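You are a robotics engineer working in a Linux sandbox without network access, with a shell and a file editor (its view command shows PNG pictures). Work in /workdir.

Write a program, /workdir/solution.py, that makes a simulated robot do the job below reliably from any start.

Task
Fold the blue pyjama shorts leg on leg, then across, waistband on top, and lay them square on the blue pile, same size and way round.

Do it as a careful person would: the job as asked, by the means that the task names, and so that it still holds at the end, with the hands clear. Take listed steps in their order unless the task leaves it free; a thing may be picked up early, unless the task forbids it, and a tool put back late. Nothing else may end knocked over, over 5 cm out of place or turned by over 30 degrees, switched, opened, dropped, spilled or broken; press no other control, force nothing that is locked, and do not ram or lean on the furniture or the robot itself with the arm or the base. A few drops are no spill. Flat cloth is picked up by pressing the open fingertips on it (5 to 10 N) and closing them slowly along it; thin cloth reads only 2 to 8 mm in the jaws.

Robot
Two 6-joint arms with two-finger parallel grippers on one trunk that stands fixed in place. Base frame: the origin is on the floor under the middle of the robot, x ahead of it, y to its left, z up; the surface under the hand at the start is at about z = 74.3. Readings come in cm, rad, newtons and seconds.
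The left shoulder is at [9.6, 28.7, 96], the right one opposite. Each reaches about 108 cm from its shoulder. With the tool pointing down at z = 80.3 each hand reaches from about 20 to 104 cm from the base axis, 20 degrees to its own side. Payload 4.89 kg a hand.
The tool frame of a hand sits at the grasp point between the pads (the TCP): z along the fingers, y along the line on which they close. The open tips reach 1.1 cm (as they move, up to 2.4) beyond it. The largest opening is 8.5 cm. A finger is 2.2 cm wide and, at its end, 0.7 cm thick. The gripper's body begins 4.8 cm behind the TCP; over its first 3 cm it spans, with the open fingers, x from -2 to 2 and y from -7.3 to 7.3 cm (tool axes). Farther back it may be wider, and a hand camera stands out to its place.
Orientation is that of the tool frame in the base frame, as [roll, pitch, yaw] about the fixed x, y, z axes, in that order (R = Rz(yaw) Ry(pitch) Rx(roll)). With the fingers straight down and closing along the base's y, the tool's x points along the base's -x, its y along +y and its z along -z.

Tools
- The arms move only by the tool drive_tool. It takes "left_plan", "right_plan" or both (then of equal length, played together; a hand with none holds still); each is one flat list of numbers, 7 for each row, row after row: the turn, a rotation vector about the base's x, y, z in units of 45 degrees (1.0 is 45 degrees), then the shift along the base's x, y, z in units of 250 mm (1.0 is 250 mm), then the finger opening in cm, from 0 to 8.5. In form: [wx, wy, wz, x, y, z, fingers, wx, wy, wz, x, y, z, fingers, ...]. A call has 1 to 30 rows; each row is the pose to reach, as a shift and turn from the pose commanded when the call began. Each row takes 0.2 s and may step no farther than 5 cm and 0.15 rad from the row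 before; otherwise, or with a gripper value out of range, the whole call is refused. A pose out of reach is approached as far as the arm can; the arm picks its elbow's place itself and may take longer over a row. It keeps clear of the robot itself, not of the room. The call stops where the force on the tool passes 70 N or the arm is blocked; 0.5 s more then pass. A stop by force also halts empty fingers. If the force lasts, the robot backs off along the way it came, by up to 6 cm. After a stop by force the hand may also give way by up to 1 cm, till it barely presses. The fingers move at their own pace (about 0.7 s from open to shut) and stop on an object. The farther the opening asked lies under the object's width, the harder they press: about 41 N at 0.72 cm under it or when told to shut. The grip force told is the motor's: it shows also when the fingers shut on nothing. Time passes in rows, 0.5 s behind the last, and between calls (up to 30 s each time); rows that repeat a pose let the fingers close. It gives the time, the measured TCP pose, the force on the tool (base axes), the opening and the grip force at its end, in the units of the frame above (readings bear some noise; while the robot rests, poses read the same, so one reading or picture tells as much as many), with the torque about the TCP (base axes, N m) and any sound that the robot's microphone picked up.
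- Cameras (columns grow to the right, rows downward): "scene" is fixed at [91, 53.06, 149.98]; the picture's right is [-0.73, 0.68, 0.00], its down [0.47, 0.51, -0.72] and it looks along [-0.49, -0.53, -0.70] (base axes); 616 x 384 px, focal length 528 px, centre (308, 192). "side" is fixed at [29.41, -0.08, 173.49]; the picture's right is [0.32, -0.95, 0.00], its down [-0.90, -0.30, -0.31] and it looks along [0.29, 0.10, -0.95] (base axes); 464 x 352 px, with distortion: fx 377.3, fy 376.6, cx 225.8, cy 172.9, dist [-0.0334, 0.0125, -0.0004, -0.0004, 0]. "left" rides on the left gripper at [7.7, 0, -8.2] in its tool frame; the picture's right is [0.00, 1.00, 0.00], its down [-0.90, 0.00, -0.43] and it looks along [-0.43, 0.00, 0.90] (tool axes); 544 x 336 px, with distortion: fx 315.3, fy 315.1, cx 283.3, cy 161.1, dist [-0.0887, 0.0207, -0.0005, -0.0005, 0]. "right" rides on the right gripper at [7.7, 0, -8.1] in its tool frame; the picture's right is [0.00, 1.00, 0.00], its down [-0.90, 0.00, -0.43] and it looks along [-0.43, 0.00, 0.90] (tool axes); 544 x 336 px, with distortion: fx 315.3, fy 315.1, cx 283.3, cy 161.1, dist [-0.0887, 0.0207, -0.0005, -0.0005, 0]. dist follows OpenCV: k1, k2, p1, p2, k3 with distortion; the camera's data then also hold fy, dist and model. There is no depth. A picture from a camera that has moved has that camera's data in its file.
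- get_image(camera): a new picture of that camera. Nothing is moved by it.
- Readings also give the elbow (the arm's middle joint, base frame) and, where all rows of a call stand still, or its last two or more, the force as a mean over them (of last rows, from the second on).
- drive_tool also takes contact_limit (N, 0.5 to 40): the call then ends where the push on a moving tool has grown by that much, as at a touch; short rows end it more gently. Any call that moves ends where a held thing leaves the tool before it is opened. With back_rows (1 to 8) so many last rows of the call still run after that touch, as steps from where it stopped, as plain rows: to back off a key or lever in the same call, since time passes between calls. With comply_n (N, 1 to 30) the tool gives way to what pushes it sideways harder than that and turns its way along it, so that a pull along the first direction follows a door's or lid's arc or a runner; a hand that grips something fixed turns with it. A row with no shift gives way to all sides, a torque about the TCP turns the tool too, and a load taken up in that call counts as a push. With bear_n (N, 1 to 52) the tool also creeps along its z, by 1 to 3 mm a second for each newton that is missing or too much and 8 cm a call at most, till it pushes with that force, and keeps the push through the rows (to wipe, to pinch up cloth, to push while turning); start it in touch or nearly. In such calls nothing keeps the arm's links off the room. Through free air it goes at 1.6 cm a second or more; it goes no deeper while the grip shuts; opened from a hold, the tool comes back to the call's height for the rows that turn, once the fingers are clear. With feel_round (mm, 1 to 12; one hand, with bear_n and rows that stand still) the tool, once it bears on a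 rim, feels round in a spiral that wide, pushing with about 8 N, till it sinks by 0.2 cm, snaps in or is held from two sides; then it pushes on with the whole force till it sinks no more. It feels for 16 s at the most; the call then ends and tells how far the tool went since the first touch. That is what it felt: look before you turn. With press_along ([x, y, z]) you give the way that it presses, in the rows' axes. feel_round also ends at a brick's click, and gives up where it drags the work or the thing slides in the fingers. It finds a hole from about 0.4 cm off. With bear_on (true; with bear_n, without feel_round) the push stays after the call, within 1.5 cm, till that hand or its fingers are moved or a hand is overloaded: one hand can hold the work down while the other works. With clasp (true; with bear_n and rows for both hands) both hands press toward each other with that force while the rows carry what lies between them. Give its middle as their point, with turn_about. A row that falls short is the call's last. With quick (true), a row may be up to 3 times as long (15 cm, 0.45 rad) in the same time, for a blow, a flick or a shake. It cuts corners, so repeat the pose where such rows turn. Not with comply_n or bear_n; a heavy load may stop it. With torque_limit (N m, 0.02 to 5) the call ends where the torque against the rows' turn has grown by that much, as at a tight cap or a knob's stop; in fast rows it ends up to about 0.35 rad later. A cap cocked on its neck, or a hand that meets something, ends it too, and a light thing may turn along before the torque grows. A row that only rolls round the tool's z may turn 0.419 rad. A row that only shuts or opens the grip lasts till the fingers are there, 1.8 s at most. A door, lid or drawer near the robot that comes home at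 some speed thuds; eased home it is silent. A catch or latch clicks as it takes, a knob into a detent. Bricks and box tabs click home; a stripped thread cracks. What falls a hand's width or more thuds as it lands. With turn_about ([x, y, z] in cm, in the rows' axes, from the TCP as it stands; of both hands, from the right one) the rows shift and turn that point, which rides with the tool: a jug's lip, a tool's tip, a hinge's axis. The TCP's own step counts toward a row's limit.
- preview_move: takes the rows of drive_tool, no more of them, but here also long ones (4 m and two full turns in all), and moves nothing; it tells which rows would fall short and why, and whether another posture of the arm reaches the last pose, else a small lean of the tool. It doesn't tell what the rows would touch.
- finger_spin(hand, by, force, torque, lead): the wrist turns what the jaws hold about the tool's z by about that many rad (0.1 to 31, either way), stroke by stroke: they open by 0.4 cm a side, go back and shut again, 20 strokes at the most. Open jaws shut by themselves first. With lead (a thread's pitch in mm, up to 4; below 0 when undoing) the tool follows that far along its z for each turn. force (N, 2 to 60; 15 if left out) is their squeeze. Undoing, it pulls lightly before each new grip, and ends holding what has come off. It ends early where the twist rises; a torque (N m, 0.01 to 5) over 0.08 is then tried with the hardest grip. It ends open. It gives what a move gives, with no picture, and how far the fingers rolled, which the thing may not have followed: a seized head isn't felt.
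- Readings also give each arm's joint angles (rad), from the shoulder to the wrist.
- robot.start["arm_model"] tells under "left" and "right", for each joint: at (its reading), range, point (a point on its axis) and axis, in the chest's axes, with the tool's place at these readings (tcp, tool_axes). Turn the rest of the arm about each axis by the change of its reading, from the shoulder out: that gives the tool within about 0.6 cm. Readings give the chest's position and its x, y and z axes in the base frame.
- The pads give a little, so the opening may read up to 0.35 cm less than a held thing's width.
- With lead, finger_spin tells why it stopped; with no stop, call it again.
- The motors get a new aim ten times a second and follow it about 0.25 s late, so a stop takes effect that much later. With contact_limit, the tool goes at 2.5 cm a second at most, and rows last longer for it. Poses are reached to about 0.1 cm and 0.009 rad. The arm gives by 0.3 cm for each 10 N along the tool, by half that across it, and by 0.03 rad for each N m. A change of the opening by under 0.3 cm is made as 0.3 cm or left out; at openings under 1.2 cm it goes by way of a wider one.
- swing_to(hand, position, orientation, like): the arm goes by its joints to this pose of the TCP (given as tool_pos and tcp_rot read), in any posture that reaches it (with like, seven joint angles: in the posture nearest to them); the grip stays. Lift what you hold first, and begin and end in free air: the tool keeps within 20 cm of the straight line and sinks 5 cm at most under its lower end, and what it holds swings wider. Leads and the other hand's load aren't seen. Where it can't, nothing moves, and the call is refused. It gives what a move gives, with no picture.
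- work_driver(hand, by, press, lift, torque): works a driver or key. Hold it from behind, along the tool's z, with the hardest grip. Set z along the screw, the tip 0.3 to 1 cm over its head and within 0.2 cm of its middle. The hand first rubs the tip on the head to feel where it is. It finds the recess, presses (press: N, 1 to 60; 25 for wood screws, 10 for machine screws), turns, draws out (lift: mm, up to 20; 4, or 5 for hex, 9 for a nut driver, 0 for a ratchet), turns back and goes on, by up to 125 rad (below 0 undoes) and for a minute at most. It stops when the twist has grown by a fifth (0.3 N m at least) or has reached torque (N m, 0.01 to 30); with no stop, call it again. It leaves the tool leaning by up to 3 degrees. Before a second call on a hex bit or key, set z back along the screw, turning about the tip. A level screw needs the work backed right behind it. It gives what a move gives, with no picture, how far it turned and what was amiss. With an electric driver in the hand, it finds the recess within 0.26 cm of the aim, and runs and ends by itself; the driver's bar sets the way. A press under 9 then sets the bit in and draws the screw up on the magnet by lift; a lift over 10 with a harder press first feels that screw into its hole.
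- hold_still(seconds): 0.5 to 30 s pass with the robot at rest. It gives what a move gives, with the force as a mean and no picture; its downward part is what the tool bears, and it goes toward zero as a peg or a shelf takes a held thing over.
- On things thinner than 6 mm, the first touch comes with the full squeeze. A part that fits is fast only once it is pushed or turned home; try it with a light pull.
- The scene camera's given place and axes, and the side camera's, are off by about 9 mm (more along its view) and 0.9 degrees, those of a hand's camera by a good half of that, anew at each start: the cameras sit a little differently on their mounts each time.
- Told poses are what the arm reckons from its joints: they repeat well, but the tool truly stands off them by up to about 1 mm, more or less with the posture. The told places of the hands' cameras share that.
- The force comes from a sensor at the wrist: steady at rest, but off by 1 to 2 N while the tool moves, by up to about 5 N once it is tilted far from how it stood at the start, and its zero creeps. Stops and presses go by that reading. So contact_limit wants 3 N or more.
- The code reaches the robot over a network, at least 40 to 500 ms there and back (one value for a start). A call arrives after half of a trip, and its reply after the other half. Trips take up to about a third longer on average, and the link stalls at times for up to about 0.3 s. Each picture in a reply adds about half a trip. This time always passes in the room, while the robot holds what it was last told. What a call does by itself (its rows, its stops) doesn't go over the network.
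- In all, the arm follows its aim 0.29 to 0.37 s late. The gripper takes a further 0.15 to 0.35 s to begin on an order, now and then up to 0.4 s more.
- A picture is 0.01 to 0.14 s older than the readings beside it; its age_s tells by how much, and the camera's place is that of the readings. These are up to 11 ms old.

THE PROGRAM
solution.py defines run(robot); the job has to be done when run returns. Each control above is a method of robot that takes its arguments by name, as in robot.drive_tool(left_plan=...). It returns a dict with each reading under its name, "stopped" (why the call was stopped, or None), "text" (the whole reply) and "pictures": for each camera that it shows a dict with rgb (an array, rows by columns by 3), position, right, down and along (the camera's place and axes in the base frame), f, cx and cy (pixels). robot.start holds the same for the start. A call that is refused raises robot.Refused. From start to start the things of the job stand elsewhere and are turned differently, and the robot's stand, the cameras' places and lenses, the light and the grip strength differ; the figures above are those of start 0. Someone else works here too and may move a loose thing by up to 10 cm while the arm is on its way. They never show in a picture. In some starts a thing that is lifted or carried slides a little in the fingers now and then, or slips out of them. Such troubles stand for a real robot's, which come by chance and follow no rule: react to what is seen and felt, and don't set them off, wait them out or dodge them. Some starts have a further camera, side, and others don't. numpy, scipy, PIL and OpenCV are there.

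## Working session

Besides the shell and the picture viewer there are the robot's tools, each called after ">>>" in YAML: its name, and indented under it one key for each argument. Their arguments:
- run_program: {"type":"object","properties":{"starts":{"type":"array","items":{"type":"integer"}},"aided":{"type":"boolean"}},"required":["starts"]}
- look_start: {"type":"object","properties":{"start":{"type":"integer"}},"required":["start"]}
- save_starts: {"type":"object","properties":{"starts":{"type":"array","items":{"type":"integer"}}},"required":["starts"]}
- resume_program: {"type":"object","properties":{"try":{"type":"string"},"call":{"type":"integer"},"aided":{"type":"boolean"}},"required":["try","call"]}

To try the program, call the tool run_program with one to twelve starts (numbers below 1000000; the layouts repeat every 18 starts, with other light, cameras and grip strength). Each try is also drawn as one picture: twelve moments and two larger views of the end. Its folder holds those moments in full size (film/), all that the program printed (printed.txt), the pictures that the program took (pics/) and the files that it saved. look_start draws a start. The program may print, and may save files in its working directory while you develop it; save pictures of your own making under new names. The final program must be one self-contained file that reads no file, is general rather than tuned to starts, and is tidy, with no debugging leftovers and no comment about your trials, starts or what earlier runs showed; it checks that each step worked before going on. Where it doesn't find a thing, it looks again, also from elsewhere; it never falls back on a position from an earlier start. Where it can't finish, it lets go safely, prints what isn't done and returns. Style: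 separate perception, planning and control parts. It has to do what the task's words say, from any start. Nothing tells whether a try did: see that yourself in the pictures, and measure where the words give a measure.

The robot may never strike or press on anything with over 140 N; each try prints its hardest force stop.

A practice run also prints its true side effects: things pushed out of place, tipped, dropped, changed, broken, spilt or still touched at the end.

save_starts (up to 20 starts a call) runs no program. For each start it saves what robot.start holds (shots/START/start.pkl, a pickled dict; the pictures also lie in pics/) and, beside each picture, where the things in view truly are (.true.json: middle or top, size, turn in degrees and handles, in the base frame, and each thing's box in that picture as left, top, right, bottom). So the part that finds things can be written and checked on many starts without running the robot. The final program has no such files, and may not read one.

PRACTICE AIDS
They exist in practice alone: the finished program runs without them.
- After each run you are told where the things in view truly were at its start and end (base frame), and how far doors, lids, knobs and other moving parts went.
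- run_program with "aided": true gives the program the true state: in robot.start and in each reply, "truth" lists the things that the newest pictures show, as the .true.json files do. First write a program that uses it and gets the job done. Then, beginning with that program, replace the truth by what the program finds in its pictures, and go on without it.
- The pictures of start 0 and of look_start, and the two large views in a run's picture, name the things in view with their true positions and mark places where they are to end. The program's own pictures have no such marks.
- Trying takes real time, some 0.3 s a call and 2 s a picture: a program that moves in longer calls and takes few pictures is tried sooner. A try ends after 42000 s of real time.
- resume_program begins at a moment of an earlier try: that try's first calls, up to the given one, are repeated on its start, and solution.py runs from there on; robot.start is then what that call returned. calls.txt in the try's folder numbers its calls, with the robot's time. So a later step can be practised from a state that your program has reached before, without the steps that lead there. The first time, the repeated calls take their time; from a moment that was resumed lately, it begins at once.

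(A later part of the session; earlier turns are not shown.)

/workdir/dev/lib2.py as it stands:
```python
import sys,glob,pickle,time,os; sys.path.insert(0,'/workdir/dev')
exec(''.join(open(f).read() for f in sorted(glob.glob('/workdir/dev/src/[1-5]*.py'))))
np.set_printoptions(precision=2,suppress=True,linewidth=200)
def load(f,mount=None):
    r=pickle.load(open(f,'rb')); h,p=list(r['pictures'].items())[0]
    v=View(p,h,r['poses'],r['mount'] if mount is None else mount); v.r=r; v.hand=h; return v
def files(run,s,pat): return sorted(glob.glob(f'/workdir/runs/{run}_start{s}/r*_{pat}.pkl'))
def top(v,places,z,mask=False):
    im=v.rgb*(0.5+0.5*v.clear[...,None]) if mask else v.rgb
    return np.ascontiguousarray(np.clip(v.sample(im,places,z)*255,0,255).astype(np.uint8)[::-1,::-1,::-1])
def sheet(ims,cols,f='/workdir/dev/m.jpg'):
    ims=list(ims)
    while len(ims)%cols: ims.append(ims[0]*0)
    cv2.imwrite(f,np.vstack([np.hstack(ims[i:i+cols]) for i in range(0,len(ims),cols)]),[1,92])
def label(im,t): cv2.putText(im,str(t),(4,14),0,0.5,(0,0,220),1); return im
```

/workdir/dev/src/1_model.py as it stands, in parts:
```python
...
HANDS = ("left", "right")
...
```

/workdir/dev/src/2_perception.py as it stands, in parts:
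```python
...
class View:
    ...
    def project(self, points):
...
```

```bash
cd /workdir/dev && cat > raw.py <<'E'
# raw.py run starts regex cols scale
from lib2 import *
import re
run,starts,pat,cols,sc=sys.argv[1],sys.argv[2].split(','),sys.argv[3],int(sys.argv[4]),float(sys.argv[5]); ims=[]
if starts==['all']: starts=sorted((d.split('start')[1] for d in glob.glob(f'/workdir/runs/{run}_*')),key=lambda x:int(x.split('_')[0]))
for s in starts:
    for f in files(run,s,'*'):
        if not re.search(pat,os.path.basename(f)): continue
        r=pickle.load(open(f,'rb')); h,p=list(r['pictures'].items())[0]; o=p['rgb'].astype(float)
        o=np.ascontiguousarray(np.clip(o*245/np.percentile(o,97).clip(150),0,255).astype(np.uint8)[:,:,::-1])
        if h in HANDS:
            v=load(f)
            for t in r.get('truth') or []:
                if 'own_corners' in t:
                    for i,c in enumerate(t['own_corners']+[t['neck']]): cv2.circle(o,tuple(int(x) for x in v.project(np.array(c))),5,[(0,0,255),(255,0,255),(0,255,0),(255,255,0),(0,255,255)][i],2)
            o=o[::-1,::-1]
        ims.append(label(cv2.resize(o,(int(544*sc),int(336*sc)),interpolation=cv2.INTER_AREA),s+' '+os.path.basename(f)[1:-4]))
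sheet(ims,cols)
E
for s in 0 4 16; do echo == $s; grep -v "^[0-9]* t=\|^  \|^Trace" ../runs/009_start$s/log.txt | sed 's/np.float64//g; s/array//g; s/\(\.[0-9][0-9]\)[0-9]*/\1/g' | cut -c1-220; done; python raw.py 009 0 '^(?!.*survey)' 5 0.65
```

```text
== 0
variant 0 0
74.30 Frame(origin=([27.2 , -6.36]), heading=(-3.5)) 71.49 283 [93.81 65.6 ] Frame(origin=([ 71.92, -14.65]), heading=(-14.77))
take {'right': Corner(tip=([52.19, 21.39]), inward=(117.40), angle=112.93)}
span 32.48 40.48
take {'left': Corner(tip=([37.27, 44.44]), inward=(0.42), angle=113.06)}
span 48.23 55.02
waist Corner(tip=([62.03,  2.17]), inward=(118.14), angle=108.35) Corner(tip=([73.22, 37.79]), inward=(-146.45), angle=104.27) 37.33
take {'right': Corner(tip=([61.73,  2.2 ]), inward=(115.52), angle=108.60)}
span 51.68 59.87
take {'left': Corner(tip=([38.9, 12.8]), inward=(3.57), angle=90.65)}
span 31.86 43.01
pair {'left': Corner(tip=([39.61, 36.1 ]), inward=(-20.82), angle=114.33), 'right': Corner(tip=([50.51,  1.99]), inward=(54.14), angle=117.90)} 35.80
halved 1000.44 True Frame(origin=([69.7 , -0.83]), heading=(-84.08)) 1.33
take {'left': Corner(tip=([39.33, 36.86]), inward=(-19.05), angle=109.62), 'right': Corner(tip=([50.56,  1.53]), inward=(54.87), angle=119.30)}
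span 32.65 36.44
halved 1011.76 False Frame(origin=([69.71, -3.98]), heading=(-85.81)) 1.52
cross {'left': (0.34), 'right': (-24.96)} {'left': ([68.12, 22.48, 74.31,  4.18,  0.  ,  0.  ,  6.  ]), 'right': ([42.88, 20.63, 74.51,  4.18,  9.97,  0.73,  6.  ])}
<run_path>.Setback: the right hand fell short (None)

real 2298.83
== 4
variant 1 10
74.05 Frame(origin=([ 53.33, -10.52]), heading=(-2.0)) 71.72 293 [116.56  65.88] Frame(origin=([ 90.68, -11.64]), heading=(15.32))
take {'right': Corner(tip=([71.92, 18.47]), inward=(74.90), angle=133.05)}
span 31.74 32.98
take {'left': Corner(tip=([66.16, 27.51]), inward=(7.74), angle=133.30)}
span 34.02 50.26
waist Corner(tip=([76.73, -0.6 ]), inward=(121.73), angle=90.01) Corner(tip=([82.76, 58.04]), inward=(-85.34), angle=32.59) 58.94
SETBACK the waistband does not lie flat
take {'right': Corner(tip=([63.68, 11.9 ]), inward=(87.18), angle=94.85)}
span 37.02 45.21
take {'left': Corner(tip=([75.47, 28.96]), inward=(11.26), angle=114.97)}
span 34.62 40.30
waist Corner(tip=([103.39,   9.77]), inward=(114.94), angle=175.96) Corner(tip=([110.06,  17.75]), inward=(-162.13), angle=105.16) 10.40
SETBACK the waistband does not lie flat
<run_path>.Setback: the waistband does not lie flat

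real 2137.96
== 16
variant 2 -10
73.61 Frame(origin=([40.23, 13.79]), heading=(-2.5)) 71.22 384 [104.37  86.06] Frame(origin=([87.64,  5.75]), heading=(-14.05))
take {'right': Corner(tip=([62.36, 38.87]), inward=(85.12), angle=130.76)}
span 33.84 40.85
SETBACK the arms have no room for the next move
<run_path>.Setback: the arms have no room for the next move

During handling of the above exception, another exception occurred:

<run_path>.Setback: there is no cloth in the right hand

real 769.48
```

View /workdir/dev/m.jpg

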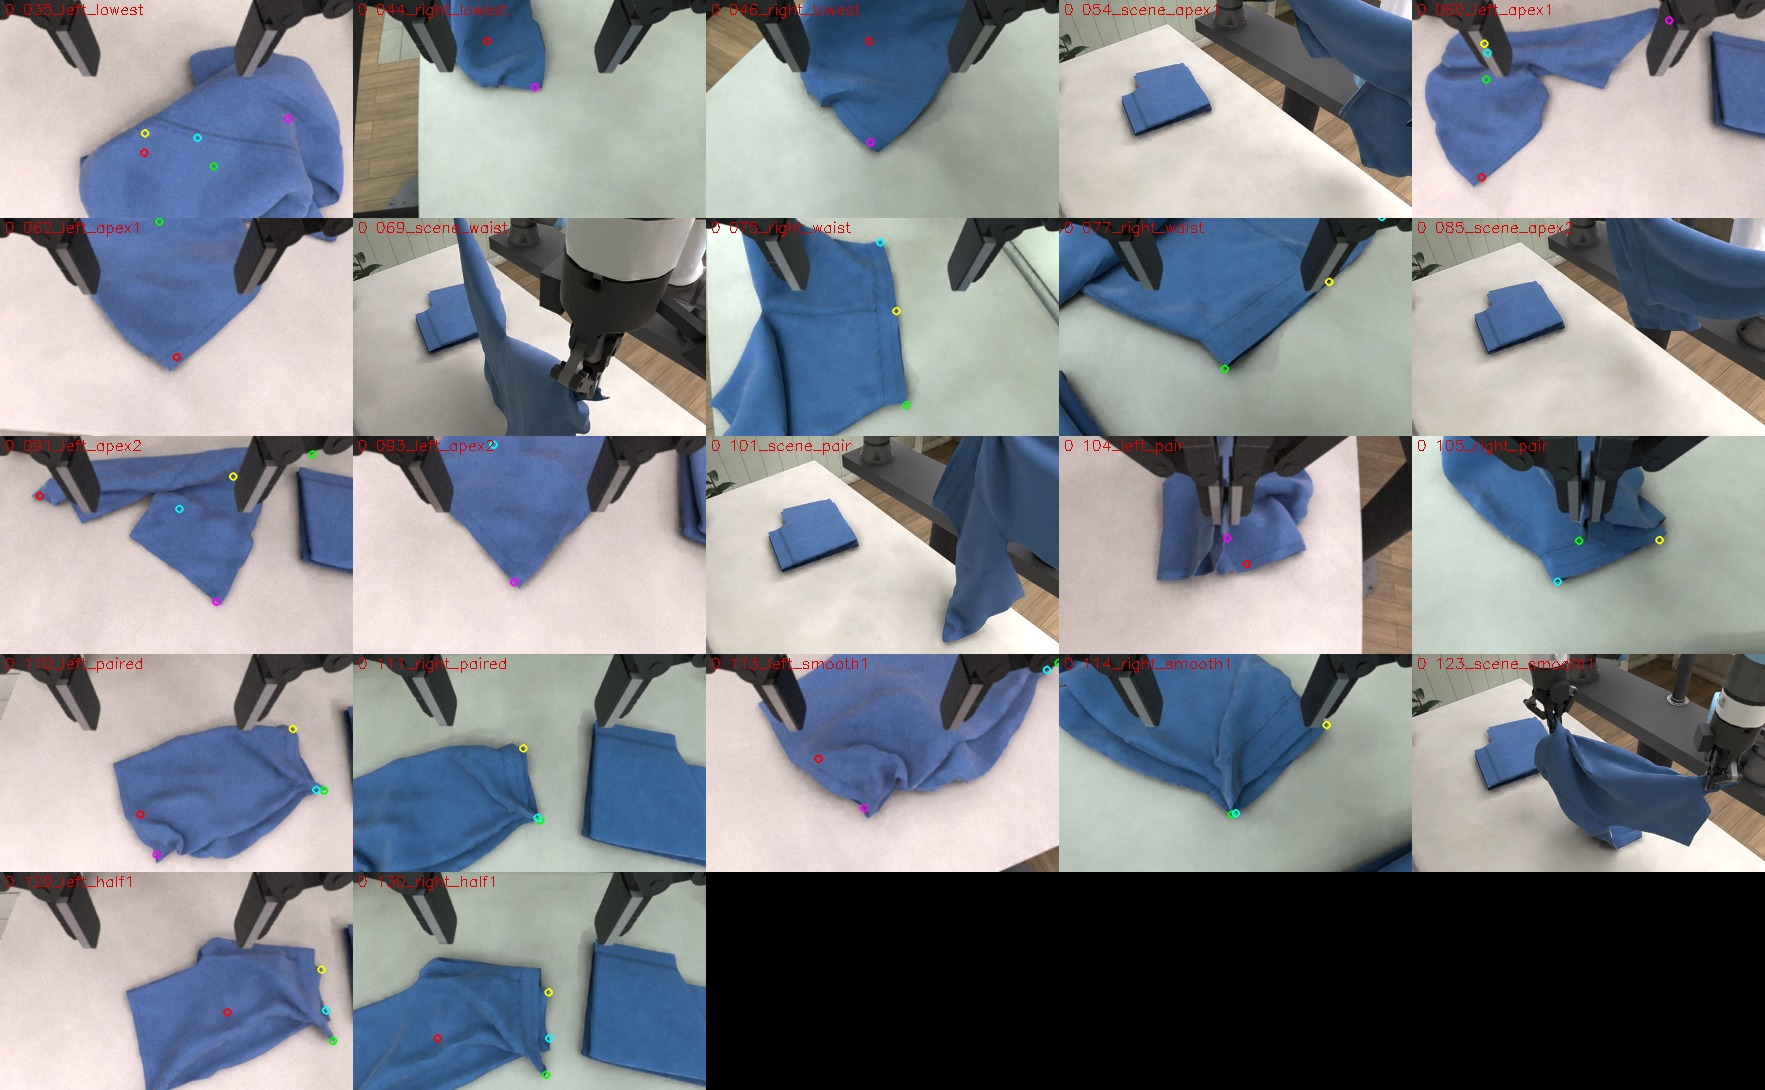

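```bash
cd /workdir && ls -la . dev dev/src runs 2>/dev/null | head -200
```

```text
.:
total 76
drwxr-xr-x  7 agent agent  4096 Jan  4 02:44 .
drwxr-xr-x 22 root  root   4096 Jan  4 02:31 ..
drwxr-xr-x  3 agent agent  4096 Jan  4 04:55 dev
drwxr-xr-x  2 agent agent  4096 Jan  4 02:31 pics
drwxr-xr-x 41 agent agent  4096 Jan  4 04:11 runs
drwxr-xr-x 33 agent agent  4096 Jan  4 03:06 shots
-rw-r--r--  1 agent agent 43835 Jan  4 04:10 solution.py
drwxr-xr-x  3 agent agent  4096 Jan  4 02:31 start0

dev:
total 3136
drwxr-xr-x 3 agent agent   4096 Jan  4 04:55 .
drwxr-xr-x 7 agent agent   4096 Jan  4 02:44 ..
-rw-r--r-- 1 agent agent   3167 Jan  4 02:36 base.py
-rw-r--r-- 1 agent agent  27218 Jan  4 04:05 core.py
-rw-r--r-- 1 agent agent   3116 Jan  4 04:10 dry.py
-rw-r--r-- 1 agent agent    885 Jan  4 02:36 e1.py
-rw-r--r-- 1 agent agent    917 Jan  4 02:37 e2.py
-rw-r--r-- 1 agent agent   3649 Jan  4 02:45 e3.py
-rw-r--r-- 1 agent agent   7406 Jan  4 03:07 e4.py
-rw-r--r-- 1 agent agent    988 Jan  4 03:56 e5.py
-rw-r--r-- 1 agent agent   1177 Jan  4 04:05 e6.py
-rw-r--r-- 1 agent agent   1489 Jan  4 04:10 e7.py
-rw-r--r-- 1 agent agent    519 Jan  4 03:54 lg.py
-rw-r--r-- 1 agent agent    264 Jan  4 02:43 lib.py
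-rw-r--r-- 1 agent agent    971 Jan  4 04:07 lib2.py
-rw-r--r-- 1 agent agent 378892 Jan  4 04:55 m.jpg
-rw-r--r-- 1 agent agent    730 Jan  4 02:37 m.py
-rw-r--r-- 1 agent agent 423820 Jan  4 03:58 m1.jpg
-rw-r--r-- 1 agent agent    411 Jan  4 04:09 mk.py
-rw-r--r-- 1 agent agent   1254 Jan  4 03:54 o.py
-rw-r--r-- 1 agent agent   1135 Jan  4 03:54 p.py
-rw-r--r-- 1 agent agent   1127 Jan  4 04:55 raw.py
-rw-r--r-- 1 agent agent 620442 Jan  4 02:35 scene0.jpg
-rw-r--r-- 1 agent agent 657920 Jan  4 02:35 scene1.jpg
-rw-r--r-- 1 agent agent    678 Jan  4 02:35 sheet.py
-rw-r--r-- 1 agent agent 484705 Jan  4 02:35 side0.jpg
-rw-r--r-- 1 agent agent 465335 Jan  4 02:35 side1.jpg
drwxr-xr-x 2 agent agent   4096 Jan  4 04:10 src
-rw-r--r-- 1 agent agent    448 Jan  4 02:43 t1.py
-rw-r--r-- 1 agent agent    820 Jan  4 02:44 t2.py
-rw-r--r-- 1 agent agent   1090 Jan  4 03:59 t3.py
-rw-r--r-- 1 agent agent   1380 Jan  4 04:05 t4.py
-rw-r--r-- 1 agent agent    930 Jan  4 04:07 t5.py
-rw-r--r-- 1 agent agent    592 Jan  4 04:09 t6.py
-rw-r--r-- 1 agent agent   1779 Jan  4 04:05 tail.py
-rw-r--r-- 1 agent agent    462 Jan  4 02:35 truths.py
-rw-r--r-- 1 agent agent   1301 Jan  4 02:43 vis.py
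-rw-r--r-- 1 agent agent   1019 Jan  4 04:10 why.py
-rw-r--r-- 1 agent agent   1405 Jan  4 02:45 x.py
-rw-r--r-- 1 agent agent   2356 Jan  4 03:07 x2.py

dev/src:
total 56
drwxr-xr-x 2 agent agent  4096 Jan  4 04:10 .
drwxr-xr-x 3 agent agent  4096 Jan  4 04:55 ..
-rw-r--r-- 1 agent agent  6069 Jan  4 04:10 1_model.py
-rw-r--r-- 1 agent agent 11810 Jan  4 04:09 2_perception.py
-rw-r--r-- 1 agent agent  6536 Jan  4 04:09 3_planning.py
-rw-r--r-- 1 agent agent  5461 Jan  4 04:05 4_control.py
-rw-r--r-- 1 agent agent 10665 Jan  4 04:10 5_task.py

runs:
total 164
drwxr-xr-x 41 agent agent 4096 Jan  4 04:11 .
drwxr-xr-x  7 agent agent 4096 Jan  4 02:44 ..
drwxr-xr-x  4 agent agent 4096 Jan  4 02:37 002_start0
drwxr-xr-x  4 agent agent 4096 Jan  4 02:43 003_start0
drwxr-xr-x  4 agent agent 4096 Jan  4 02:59 004_start0
drwxr-xr-x  4 agent agent 4096 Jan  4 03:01 004_start1
drwxr-xr-x  4 agent agent 4096 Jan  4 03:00 004_start10
drwxr-xr-x  4 agent agent 4096 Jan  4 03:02 004_start7
drwxr-xr-x  4 agent agent 4096 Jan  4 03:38 006_start105
drwxr-xr-x  4 agent agent 4096 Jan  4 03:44 006_start123
drwxr-xr-x  4 agent agent 4096 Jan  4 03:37 006_start141
drwxr-xr-x  4 agent agent 4096 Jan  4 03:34 006_start15
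drwxr-xr-x  4 agent agent 4096 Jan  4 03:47 006_start159
drwxr-xr-x  4 agent agent 4096 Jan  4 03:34 006_start177
drwxr-xr-x  4 agent agent 4096 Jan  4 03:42 006_start195
drwxr-xr-x  4 agent agent 4096 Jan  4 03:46 006_start213
drwxr-xr-x  4 agent agent 4096 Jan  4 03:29 006_start33
drwxr-xr-x  4 agent agent 4096 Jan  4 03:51 006_start51
drwxr-xr-x  4 agent agent 4096 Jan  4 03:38 006_start69
drwxr-xr-x  4 agent agent 4096 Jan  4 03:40 006_start87
drwxr-xr-x  4 agent agent 4096 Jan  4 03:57 007_start1
drwxr-xr-x  4 agent agent 4096 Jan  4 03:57 007_start11
drwxr-xr-x  4 agent agent 4096 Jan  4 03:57 007_start12
drwxr-xr-x  4 agent agent 4096 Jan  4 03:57 007_start13
drwxr-xr-x  4 agent agent 4096 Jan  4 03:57 007_start14
drwxr-xr-x  4 agent agent 4096 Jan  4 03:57 007_start16
drwxr-xr-x  4 agent agent 4096 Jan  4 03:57 007_start17
drwxr-xr-x  4 agent agent 4096 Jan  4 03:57 007_start2
drwxr-xr-x  4 agent agent 4096 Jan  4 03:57 007_start4
drwxr-xr-x  4 agent agent 4096 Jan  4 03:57 007_start6
drwxr-xr-x  4 agent agent 4096 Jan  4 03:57 007_start7
drwxr-xr-x  4 agent agent 4096 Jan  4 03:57 007_start9
drwxr-xr-x  4 agent agent 4096 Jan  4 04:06 008_start0
drwxr-xr-x  4 agent agent 4096 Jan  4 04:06 008_start13
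drwxr-xr-x  4 agent agent 4096 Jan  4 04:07 008_start16
drwxr-xr-x  4 agent agent 4096 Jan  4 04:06 008_start17
drwxr-xr-x  4 agent agent 4096 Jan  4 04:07 008_start2
drwxr-xr-x  4 agent agent 4096 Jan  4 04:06 008_start4
drwxr-xr-x  4 agent agent 4096 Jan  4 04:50 009_start0
drwxr-xr-x  4 agent agent 4096 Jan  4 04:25 009_start16
drwxr-xr-x  4 agent agent 4096 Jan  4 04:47 009_start4
```

```bash
cd /workdir/dev && cat src/1_model.py src/2_perception.py
```

```text
"""Fold the pyjama shorts leg on leg, then across, and lay them on the pile.

Lengths are in cm, angles in degrees, forces in newtons; places are in the base frame.
"""
from dataclasses import dataclass
from itertools import product

import cv2
import numpy as np
from scipy.optimize import least_squares
from scipy.spatial import cKDTree
from scipy.spatial.transform import Rotation

HANDS = ("left", "right")
OTHER = {"left": "right", "right": "left"}
SIDE = {"left": 1, "right": -1}


class Setback(Exception):
    """A step did not have the effect that it should have had."""


# ======================================================================================
# Geometry, and models of the garment and the robot
# ======================================================================================

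def unit(v):
    return v / np.linalg.norm(v, axis=-1, keepdims=True)


def distance(p, q):
    return np.linalg.norm(np.subtract(p, q), axis=-1)


def toward(angle):
    return np.array([np.cos(np.radians(angle)), np.sin(np.radians(angle))])


def bearing(v):
    return np.degrees(np.arctan2(v[1], v[0]))


def wrap(angle, about=0.0):
    return (angle - about + 180) % 360 - 180 + about


@dataclass
class Frame:
    """A place and a heading on the table. Its axes are 'ahead' and 'left'."""
    origin: np.ndarray
    heading: float

    @property
    def axes(self):
        return np.array([toward(self.heading), toward(self.heading + 90)])

    def world(self, points):
        return self.origin + np.asarray(points) @ self.axes

    def local(self, points):
        return (points - self.origin) @ self.axes.T


def trace(polygon, spacing=0.2):
    """Evenly spaced points round a polygon."""
    return np.vstack([np.linspace(p, q, int(distance(p, q) / spacing) + 1, endpoint=False)
                      for p, q in zip(polygon, np.roll(polygon, -1, axis=0))])


# Outlines of the shorts, from the corner where the waistband meets the lengthwise fold.
# 'Ahead' points from the hems to the waistband.
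HALVED = np.array([(0, 0), (0, -19), (-4, -19), (-15, -24), (-26.7, -27.3), (-46.5, -29.5),
                   (-48, -5), (-29, 0)])
FOLDED = np.array([(0, 0), (-0.2, -19.1), (-4, -19.2), (-7.2, -21), (-7.1, -28.7), (-8.4, -30.3),
                   (-23.5, -29), (-27, -27.4), (-27.5, -25), (-26.6, 0.2)])

# A pose is an array: the point between the fingertips, the yaw (at 0 the camera is on the
# robot's side of the hand), the lean (where the fingers point, as a level vector in degrees)
# and the opening.
XY, Z, TIP, YAW, LEAN, GAP = slice(0, 2), 2, slice(0, 3), 3, slice(4, 6), 6
OPEN = 8.5
DOWN = np.diag([-1.0, 1.0, -1.0])
CAMERA = np.array([7.7, 0.0, -8.2])
ARM_BASE = {hand: np.array([6.0, 42.0 * SIDE[hand], 96.0]) for hand in HANDS}
UPPER_ARM, FOREARM, WRIST_OFFSET, WRIST_LINK, TOOL_LENGTH = 42.5, 39.2, 13.4, 10.0, 24.2


def pose(xy, z, yaw, lean=(0, 0), gap=0.0):
    return np.array([*xy, z, yaw, *lean, gap], float)


def shifted(old, by=(0, 0), up=0.0, gap=None):
    return pose(old[XY] + by, old[Z] + up, old[YAW], old[LEAN], old[GAP] if gap is None else gap)


def tip_reach(gap):
    """How far the fingertips stand beyond the TCP; they swing on a parallel linkage."""
    return np.sqrt(5.7 ** 2 - (gap / 2 - 0.6) ** 2) - 3.3


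def lean_matrix(lean):
    return Rotation.from_rotvec(lean @ [[0, -1, 0], [1, 0, 0]], degrees=True).as_matrix()


def tool_frame(poses):
    """TCP and tool axes of one pose or of many."""
    yaw = Rotation.from_rotvec(poses[..., YAW, None] * [0, 0, 1], degrees=True).as_matrix()
    axes = lean_matrix(poses[..., LEAN]) @ yaw @ DOWN
    return poses[..., TIP] - axes[..., 2] * tip_reach(poses[..., GAP, None]), axes


def arm_bearing(hand, xy):
    """Direction of the plane in which an arm bends when its wrist is over xy."""
    way = xy - ARM_BASE[hand][XY]
    return bearing(way) + SIDE[hand] * np.degrees(np.arcsin(min(1, WRIST_OFFSET / np.hypot(*way))))


def pose_of_tool(hand, tcp, axes, gap):
    fingers = axes[:, 2]
    lean = toward(bearing(fingers)) * np.degrees(np.arccos(np.clip(-fingers[Z], -1, 1)))
    yaw = bearing(-(lean_matrix(lean).T @ axes)[:, 0])
    tip = tcp + fingers * tip_reach(gap)
    return pose(tip[XY], tip[Z], wrap(yaw, arm_bearing(hand, tip[XY])), lean, gap)


class Posture:
    """An arm at a series of poses: its stretch, its wrist roll, and its body as balls."""

    def __init__(self, hand, poses):
        tcp, axes = tool_frame(np.atleast_2d(poses))
        base, fingers, up = ARM_BASE[hand], axes[..., 2], np.array([0.0, 0.0, 1.0])
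        wrist = tcp - TOOL_LENGTH * fingers
        out = np.array([[*toward(arm_bearing(hand, w[XY])), 0] for w in wrist])
        outboard = SIDE[hand] * np.cross(up, out)
        link = SIDE[hand] * unit(np.cross(fingers, outboard))
        knuckle = wrist - WRIST_LINK * link
        cuff = knuckle + WRIST_OFFSET * outboard
        self.stretch = distance(cuff, base)
        self.roll = np.degrees(np.arctan2((link * axes[..., 1]).sum(1), -(link * axes[..., 0]).sum(1)))
        bend = (UPPER_ARM ** 2 + self.stretch ** 2 - FOREARM ** 2) / (2 * UPPER_ARM * self.stretch)
        rise = np.arcsin((cuff - base)[:, Z] / self.stretch) + np.arccos(np.clip(bend, -1, 1))
        elbow = base + UPPER_ARM * (np.cos(rise)[:, None] * out + np.sin(rise)[:, None] * up)
        camera = tcp + axes @ CAMERA
        links = [(base - WRIST_OFFSET * outboard, elbow - WRIST_OFFSET * outboard, 6.0, 9),
                 (elbow - (WRIST_OFFSET + 2) * outboard, elbow, 6.0, 4),
                 (elbow, cuff, 5.0, 9),
                 (cuff + 2 * outboard, knuckle, 4.5, 4),
                 (knuckle - 2 * link, wrist, 4.5, 4),
                 (wrist - 2 * fingers, tcp - 9 * fingers, 4.5, 5),
                 (tcp + axes @ [0, -5, -6], tcp + axes @ [0, 5, -6], 2.5, 4),
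                 (camera, camera - 2 * fingers, 3.0, 2)]
        self.balls = np.concatenate([np.linspace(p, q, n, axis=1) for p, q, _, n in links], axis=1)
        self.radii = np.concatenate([np.full(n, radius) for _, _, radius, n in links])


# ======================================================================================
# Perception
# ======================================================================================

def disc(radius):
    return cv2.getStructuringElement(cv2.MORPH_ELLIPSE, (2 * radius + 1, 2 * radius + 1))


def grid(low, high, cell):
    x, y = np.meshgrid(np.arange(low[0], high[0], cell), np.arange(low[1], high[1], cell),
                       indexing="ij")
    return np.dstack([x, y])


class View:
    """A picture from a hand camera: where it shows cloth, and where the robot is in the way."""

    def __init__(self, picture, hand, poses, mount):
        self.lens = np.array([[picture["f"], 0, picture["cx"]],
                              [0, picture.get("fy", picture["f"]), picture["cy"]], [0, 0, 1]], float)
        self.distortion = np.array(picture.get("dist", np.zeros(5)), float)
        self.told_eye = np.array(picture["position"], float)
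        self.told_axes = np.column_stack([picture[k] for k in ("right", "down", "along")])
        self.correct(mount)
        self.hand = hand
        rgb = cv2.GaussianBlur(picture["rgb"].astype(np.float32), (0, 0), 0.8)
        pale = rgb[rgb[..., 0] >= np.percentile(rgb[..., 0], 90)]
        self.rgb = rgb / np.median(pale, axis=0)
        red, blue = self.rgb[..., 0], self.rgb[..., 2]
        self.cloth = cv2.morphologyEx(np.uint8(blue - red > 0.16 * (blue + red + 0.05)),
                                      cv2.MORPH_OPEN, disc(1))
        self.clear = self._clear_of_robot(hand, poses, doubt=0.4 if mount.any() else 0.8)

    def correct(self, mount):
        """Allow for the camera's shift and turn on its mount."""
        self.eye = self.told_eye + self.told_axes @ mount[:3]
        self.axes = self.told_axes @ Rotation.from_rotvec(mount[3:], degrees=True).as_matrix()

    def _clear_of_robot(self, hand, poses, doubt):
        clear = np.zeros_like(self.cloth)
        clear[2:-2, 2:-2] = 1
        tcp, axes = tool_frame(poses[hand])
        gap = poses[hand][GAP]
        for side in (1, -1):
            finger = [(x, side * (gap / 2 + y), z)
                      for z, half, thick in ((tip_reach(gap) + doubt, 1.1, 1.0), (-5, 1.8, 3.2))
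                      for x in (-half - doubt, half + doubt) for y in (-doubt, thick + doubt)]
            pixels = self.project(tcp + finger @ axes.T)
            cv2.fillConvexPoly(clear, cv2.convexHull(pixels.astype(np.int32)), 0)
        arm = Posture(OTHER[hand], poses[OTHER[hand]])
        shell = unit(np.array([d for d in product((-1.0, 0, 1), repeat=3) if any(d)]))
        for ball, radius in zip(arm.balls[0], arm.radii + 1):
            if (ball - self.eye) @ self.axes[:, 2] > radius + 3:
                pixels = self.project(ball + radius * shell)
                cv2.fillConvexPoly(clear, cv2.convexHull(pixels.astype(np.int32)), 0)
        return clear

    def project(self, points):
        seen = (points - self.eye) @ self.axes
        x, y = np.moveaxis(np.clip(seen[..., :2] / np.maximum(seen[..., 2:], 1e-3), -2, 2), -1, 0)
        k1, k2, p1, p2, k3 = self.distortion
        r = x * x + y * y
        gain = 1 + r * (k1 + r * (k2 + r * k3))
        bent = np.stack([x * gain + 2 * p1 * x * y + p2 * (r + 2 * x * x),
                         y * gain + 2 * p2 * x * y + p1 * (r + 2 * y * y)], axis=-1)
        return bent * self.lens.diagonal()[:2] + self.lens[:2, 2]

    def sample(self, image, places, z):
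        """The image's values at a grid of places on the level z."""
        pixels = self.project(np.dstack([places, np.full(places.shape[:2], z)]))
        return cv2.remap(np.float32(image), np.float32(pixels), None, cv2.INTER_LINEAR)

    def edge_rays(self):
        """Rays in the camera's axes to the visible edges of cloth."""
        edge = self.cloth - cv2.erode(self.cloth, disc(1))
        rows, columns = np.nonzero(edge & cv2.erode(self.clear, disc(2)))
        if len(rows) < 50:
            return np.empty((0, 3))
        flat = cv2.undistortPoints(np.float64(np.c_[columns, rows])[:, None], self.lens, self.distortion)
        return np.c_[flat[:, 0], np.ones(len(flat))]

    def locate(self, rays, z):
        rays = rays @ self.axes.T
        return self.eye[XY] + rays[:, XY] * (z - self.eye[Z]) / rays[:, Z, None]


def estimate_mount(groups, z):
    """A camera's error on its mount. The views of a group share their eye, so they must agree."""
    groups = [[(view, view.edge_rays()) for view in group] for group in groups]
    pairs = [(a, b) for group in groups for a, b in product(group, group)
             if a is not b and len(a[1]) and len(b[1])]
    mount = np.zeros(6)

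    def misfit(trial, matches):
        errors = [trial / 0.5]
        for view, rays, other, other_rays, normals in matches:
            view.correct(trial)
            other.correct(trial)
            errors.append(3 * ((view.locate(rays, z) - other.locate(other_rays, z)) * normals).sum(1))
        return np.concatenate(errors)

    for gate in (2.5, 1.5, 0.8, 0.4, 0.25):
        matches = []
        for (view, rays), (other, other_rays) in pairs:
            view.correct(mount)
            other.correct(mount)
            points, edge = view.locate(rays[::4], z), other.locate(other_rays, z)
            gaps, near = cKDTree(edge).query(points, k=12)
            shared = other.sample(other.clear, points[None], z)[0] > 0.9
            good = shared & (gaps[:, 0] < gate)
            if good.sum() < 0.4 * shared.sum() - 5:
                raise Setback("the pictures for the calibration disagree")
            spread = edge[near[good]] - edge[near[good]].mean(1, keepdims=True)
            normals = np.linalg.eigh(spread.transpose(0, 2, 1) @ spread)[1][..., 0]
            matches.append((view, rays[::4][good], other, other_rays[near[good, 0]], normals))
        mount = least_squares(misfit, mount, args=(matches,)).x
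    return mount


@dataclass
class Corner:
    tip: np.ndarray
    inward: float       # bearing of the bisector
    angle: float        # between the two edges

    def inset(self, depth):
        return self.tip + depth * toward(self.inward)


@dataclass
class Patch:
    """A connected piece of cloth as seen from above."""
    points: np.ndarray  # fill it, one to a cell
    edge: np.ndarray    # those on its visible outline
    whole: bool         # no part of the outline is hidden
    CELL = 0.2

    @property
    def area(self):
        return len(self.points) * self.CELL ** 2

    @property
    def middle(self):
        return self.points.mean(0)

    def corner(self, outward, near=None):
        """The corner that stands out farthest along a bearing."""
        points = self.points if near is None else self.points[distance(self.points, near) < 14]
        if len(points) == 0:
            raise Setback("the corner is not where it was")
        for _ in range(2):
            extent = points @ toward(outward)
            tip = points[extent > extent.max() - 0.3].mean(0)
            around = self.points[distance(self.points, tip) < 6]
            outward = bearing(tip - around.mean(0))
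            points = around[distance(around, tip) < 3]
        return Corner(tip, wrap(outward + 180), 360 * len(around) * self.CELL ** 2 / (np.pi * 6 ** 2))


def find_patches(views, z, middle, radius, without=None):
    """The pieces of cloth round a place, largest first; a polygon may be left out."""
    low = np.asarray(middle) - radius
    places = grid(low, low + 2 * np.asarray(radius), Patch.CELL)
    votes, weights = np.zeros(places.shape[:2]), np.zeros(places.shape[:2])
    for view in views:
        cloth, clear = np.moveaxis(view.sample(np.dstack([view.cloth, view.clear]), places, z), -1, 0)
        slant = distance(places, view.eye[XY]) / (view.eye[Z] - z)
        weight = (clear > 0.99) / (0.1 + slant ** 2) ** 2
        votes += weight * cloth
        weights += weight
    mask = np.uint8(votes > weights / 2)
    if without is not None:
        cv2.fillPoly(mask, [np.int32((without - low)[:, ::-1] / Patch.CELL)], 0)
    mask = cv2.morphologyEx(mask, cv2.MORPH_OPEN, disc(1))
    hidden = cv2.dilate(np.uint8(weights == 0), disc(2), borderType=cv2.BORDER_CONSTANT, borderValue=1)
    patches = []
    for contour in cv2.findContours(mask, cv2.RETR_EXTERNAL, cv2.CHAIN_APPROX_NONE)[0]:
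        if cv2.contourArea(contour) * Patch.CELL ** 2 > 20:
            inside = cv2.drawContours(np.zeros_like(mask), [contour], 0, 1, cv2.FILLED) & mask
            rim = contour[:, 0, 1], contour[:, 0, 0]
            seen = hidden[rim] == 0
            patches.append(Patch(places[inside > 0], places[rim][seen], seen.mean() > 0.98))
    return sorted(patches, key=lambda patch: -patch.area)


def fit_outline(outline, patch, headings=range(0, 360, 30)):
    """The frame that lays a model outline best on a patch, and the mean gap that remains."""
    model, edge = trace(outline, 0.7), cKDTree(patch.edge)
    fits = []
    for heading in headings:
        frame = Frame(np.zeros(2), heading)
        frame.origin = patch.middle - frame.world(model.mean(0))
        for scale in np.geomspace(6, 0.5, 30):
            gaps, near = edge.query(frame.world(model))
            weight = 1 / (1 + (gaps / scale) ** 2)
            centre, target = (np.average(p, axis=0, weights=weight) for p in (model, patch.edge[near]))
            m = (weight * (model - centre).T) @ (patch.edge[near] - target)
            frame = Frame(np.zeros(2), bearing([m[0, 0] + m[1, 1], m[0, 1] - m[1, 0]]))
            frame.origin = target - frame.world(centre)
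        fits.append((frame, np.minimum(gaps, 3).mean()))
    return min(fits, key=lambda fit: fit[1])


def find_table_edges(views, z, inside):
    """The table's front edge as a frame that points across the table, and the table's depth."""
    places = grid((5, inside[1] - 50), (150, inside[1] + 50), 0.5)
    front, back = [], []
    for view in views:
        usable = view.clear & (1 - cv2.dilate(view.cloth, disc(14)))
        shade, seen = np.moveaxis(view.sample(np.dstack([view.rgb[..., 2], usable]), places, z), -1, 0)
        step = np.abs(np.log((shade[4:] + 0.02) / (shade[:-4] + 0.02))) > 0.2
        step &= (seen[4:] > 0.99) & (seen[:-4] > 0.99)
        for column in range(places.shape[1]):
            hits = places[2:-2, column][step[:, column]]
            front.extend(hits[hits[:, 0] < inside[0]][-1:] - [1, 0])
            back.extend(hits[hits[:, 0] > inside[0]][:1] + [1, 0])
    if min(len(front), len(back)) < 60:
        raise Setback("the table's edges are not in view")

    def best_line(points, heading):
        offsets = np.sort(np.array(points) @ toward(heading))
        counts = np.searchsorted(offsets, offsets + 1.5) - np.arange(len(offsets))
        return counts.max(), heading, offsets[counts.argmax() + counts.max() // 2]

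    _, heading, offset = max(best_line(front, heading) for heading in np.arange(-30, 30, 0.5))
    return Frame(offset * toward(heading), heading), best_line(back, heading)[2] - offset


def find_plants(views, z, front, depth):
    """Places on the table above which every view that covers them shows leaves."""
    places = front.world(grid((0, -110), (depth, 130), 1.0))
    free = np.zeros(places.shape[:2], bool)
    leafy = {hand: free.copy() for hand in HANDS}
    for view in views:
        red, green, blue = np.moveaxis(cv2.blur(view.rgb, (5, 5)), -1, 0)
        leaves = np.uint8((green > 1.25 * blue) & (green > red) & (blue < 0.3))
        leaves = cv2.dilate(cv2.morphologyEx(leaves, cv2.MORPH_OPEN, disc(1)), disc(6))
        hit, seen = np.moveaxis(view.sample(np.dstack([leaves, view.clear]), places, z + 20), -1, 0)
        leafy[view.hand] |= (seen > 0.99) & (hit > 0.5)
        free |= (seen > 0.99) & (hit < 0.5)
    return places[leafy["left"] & leafy["right"] & ~free]
```

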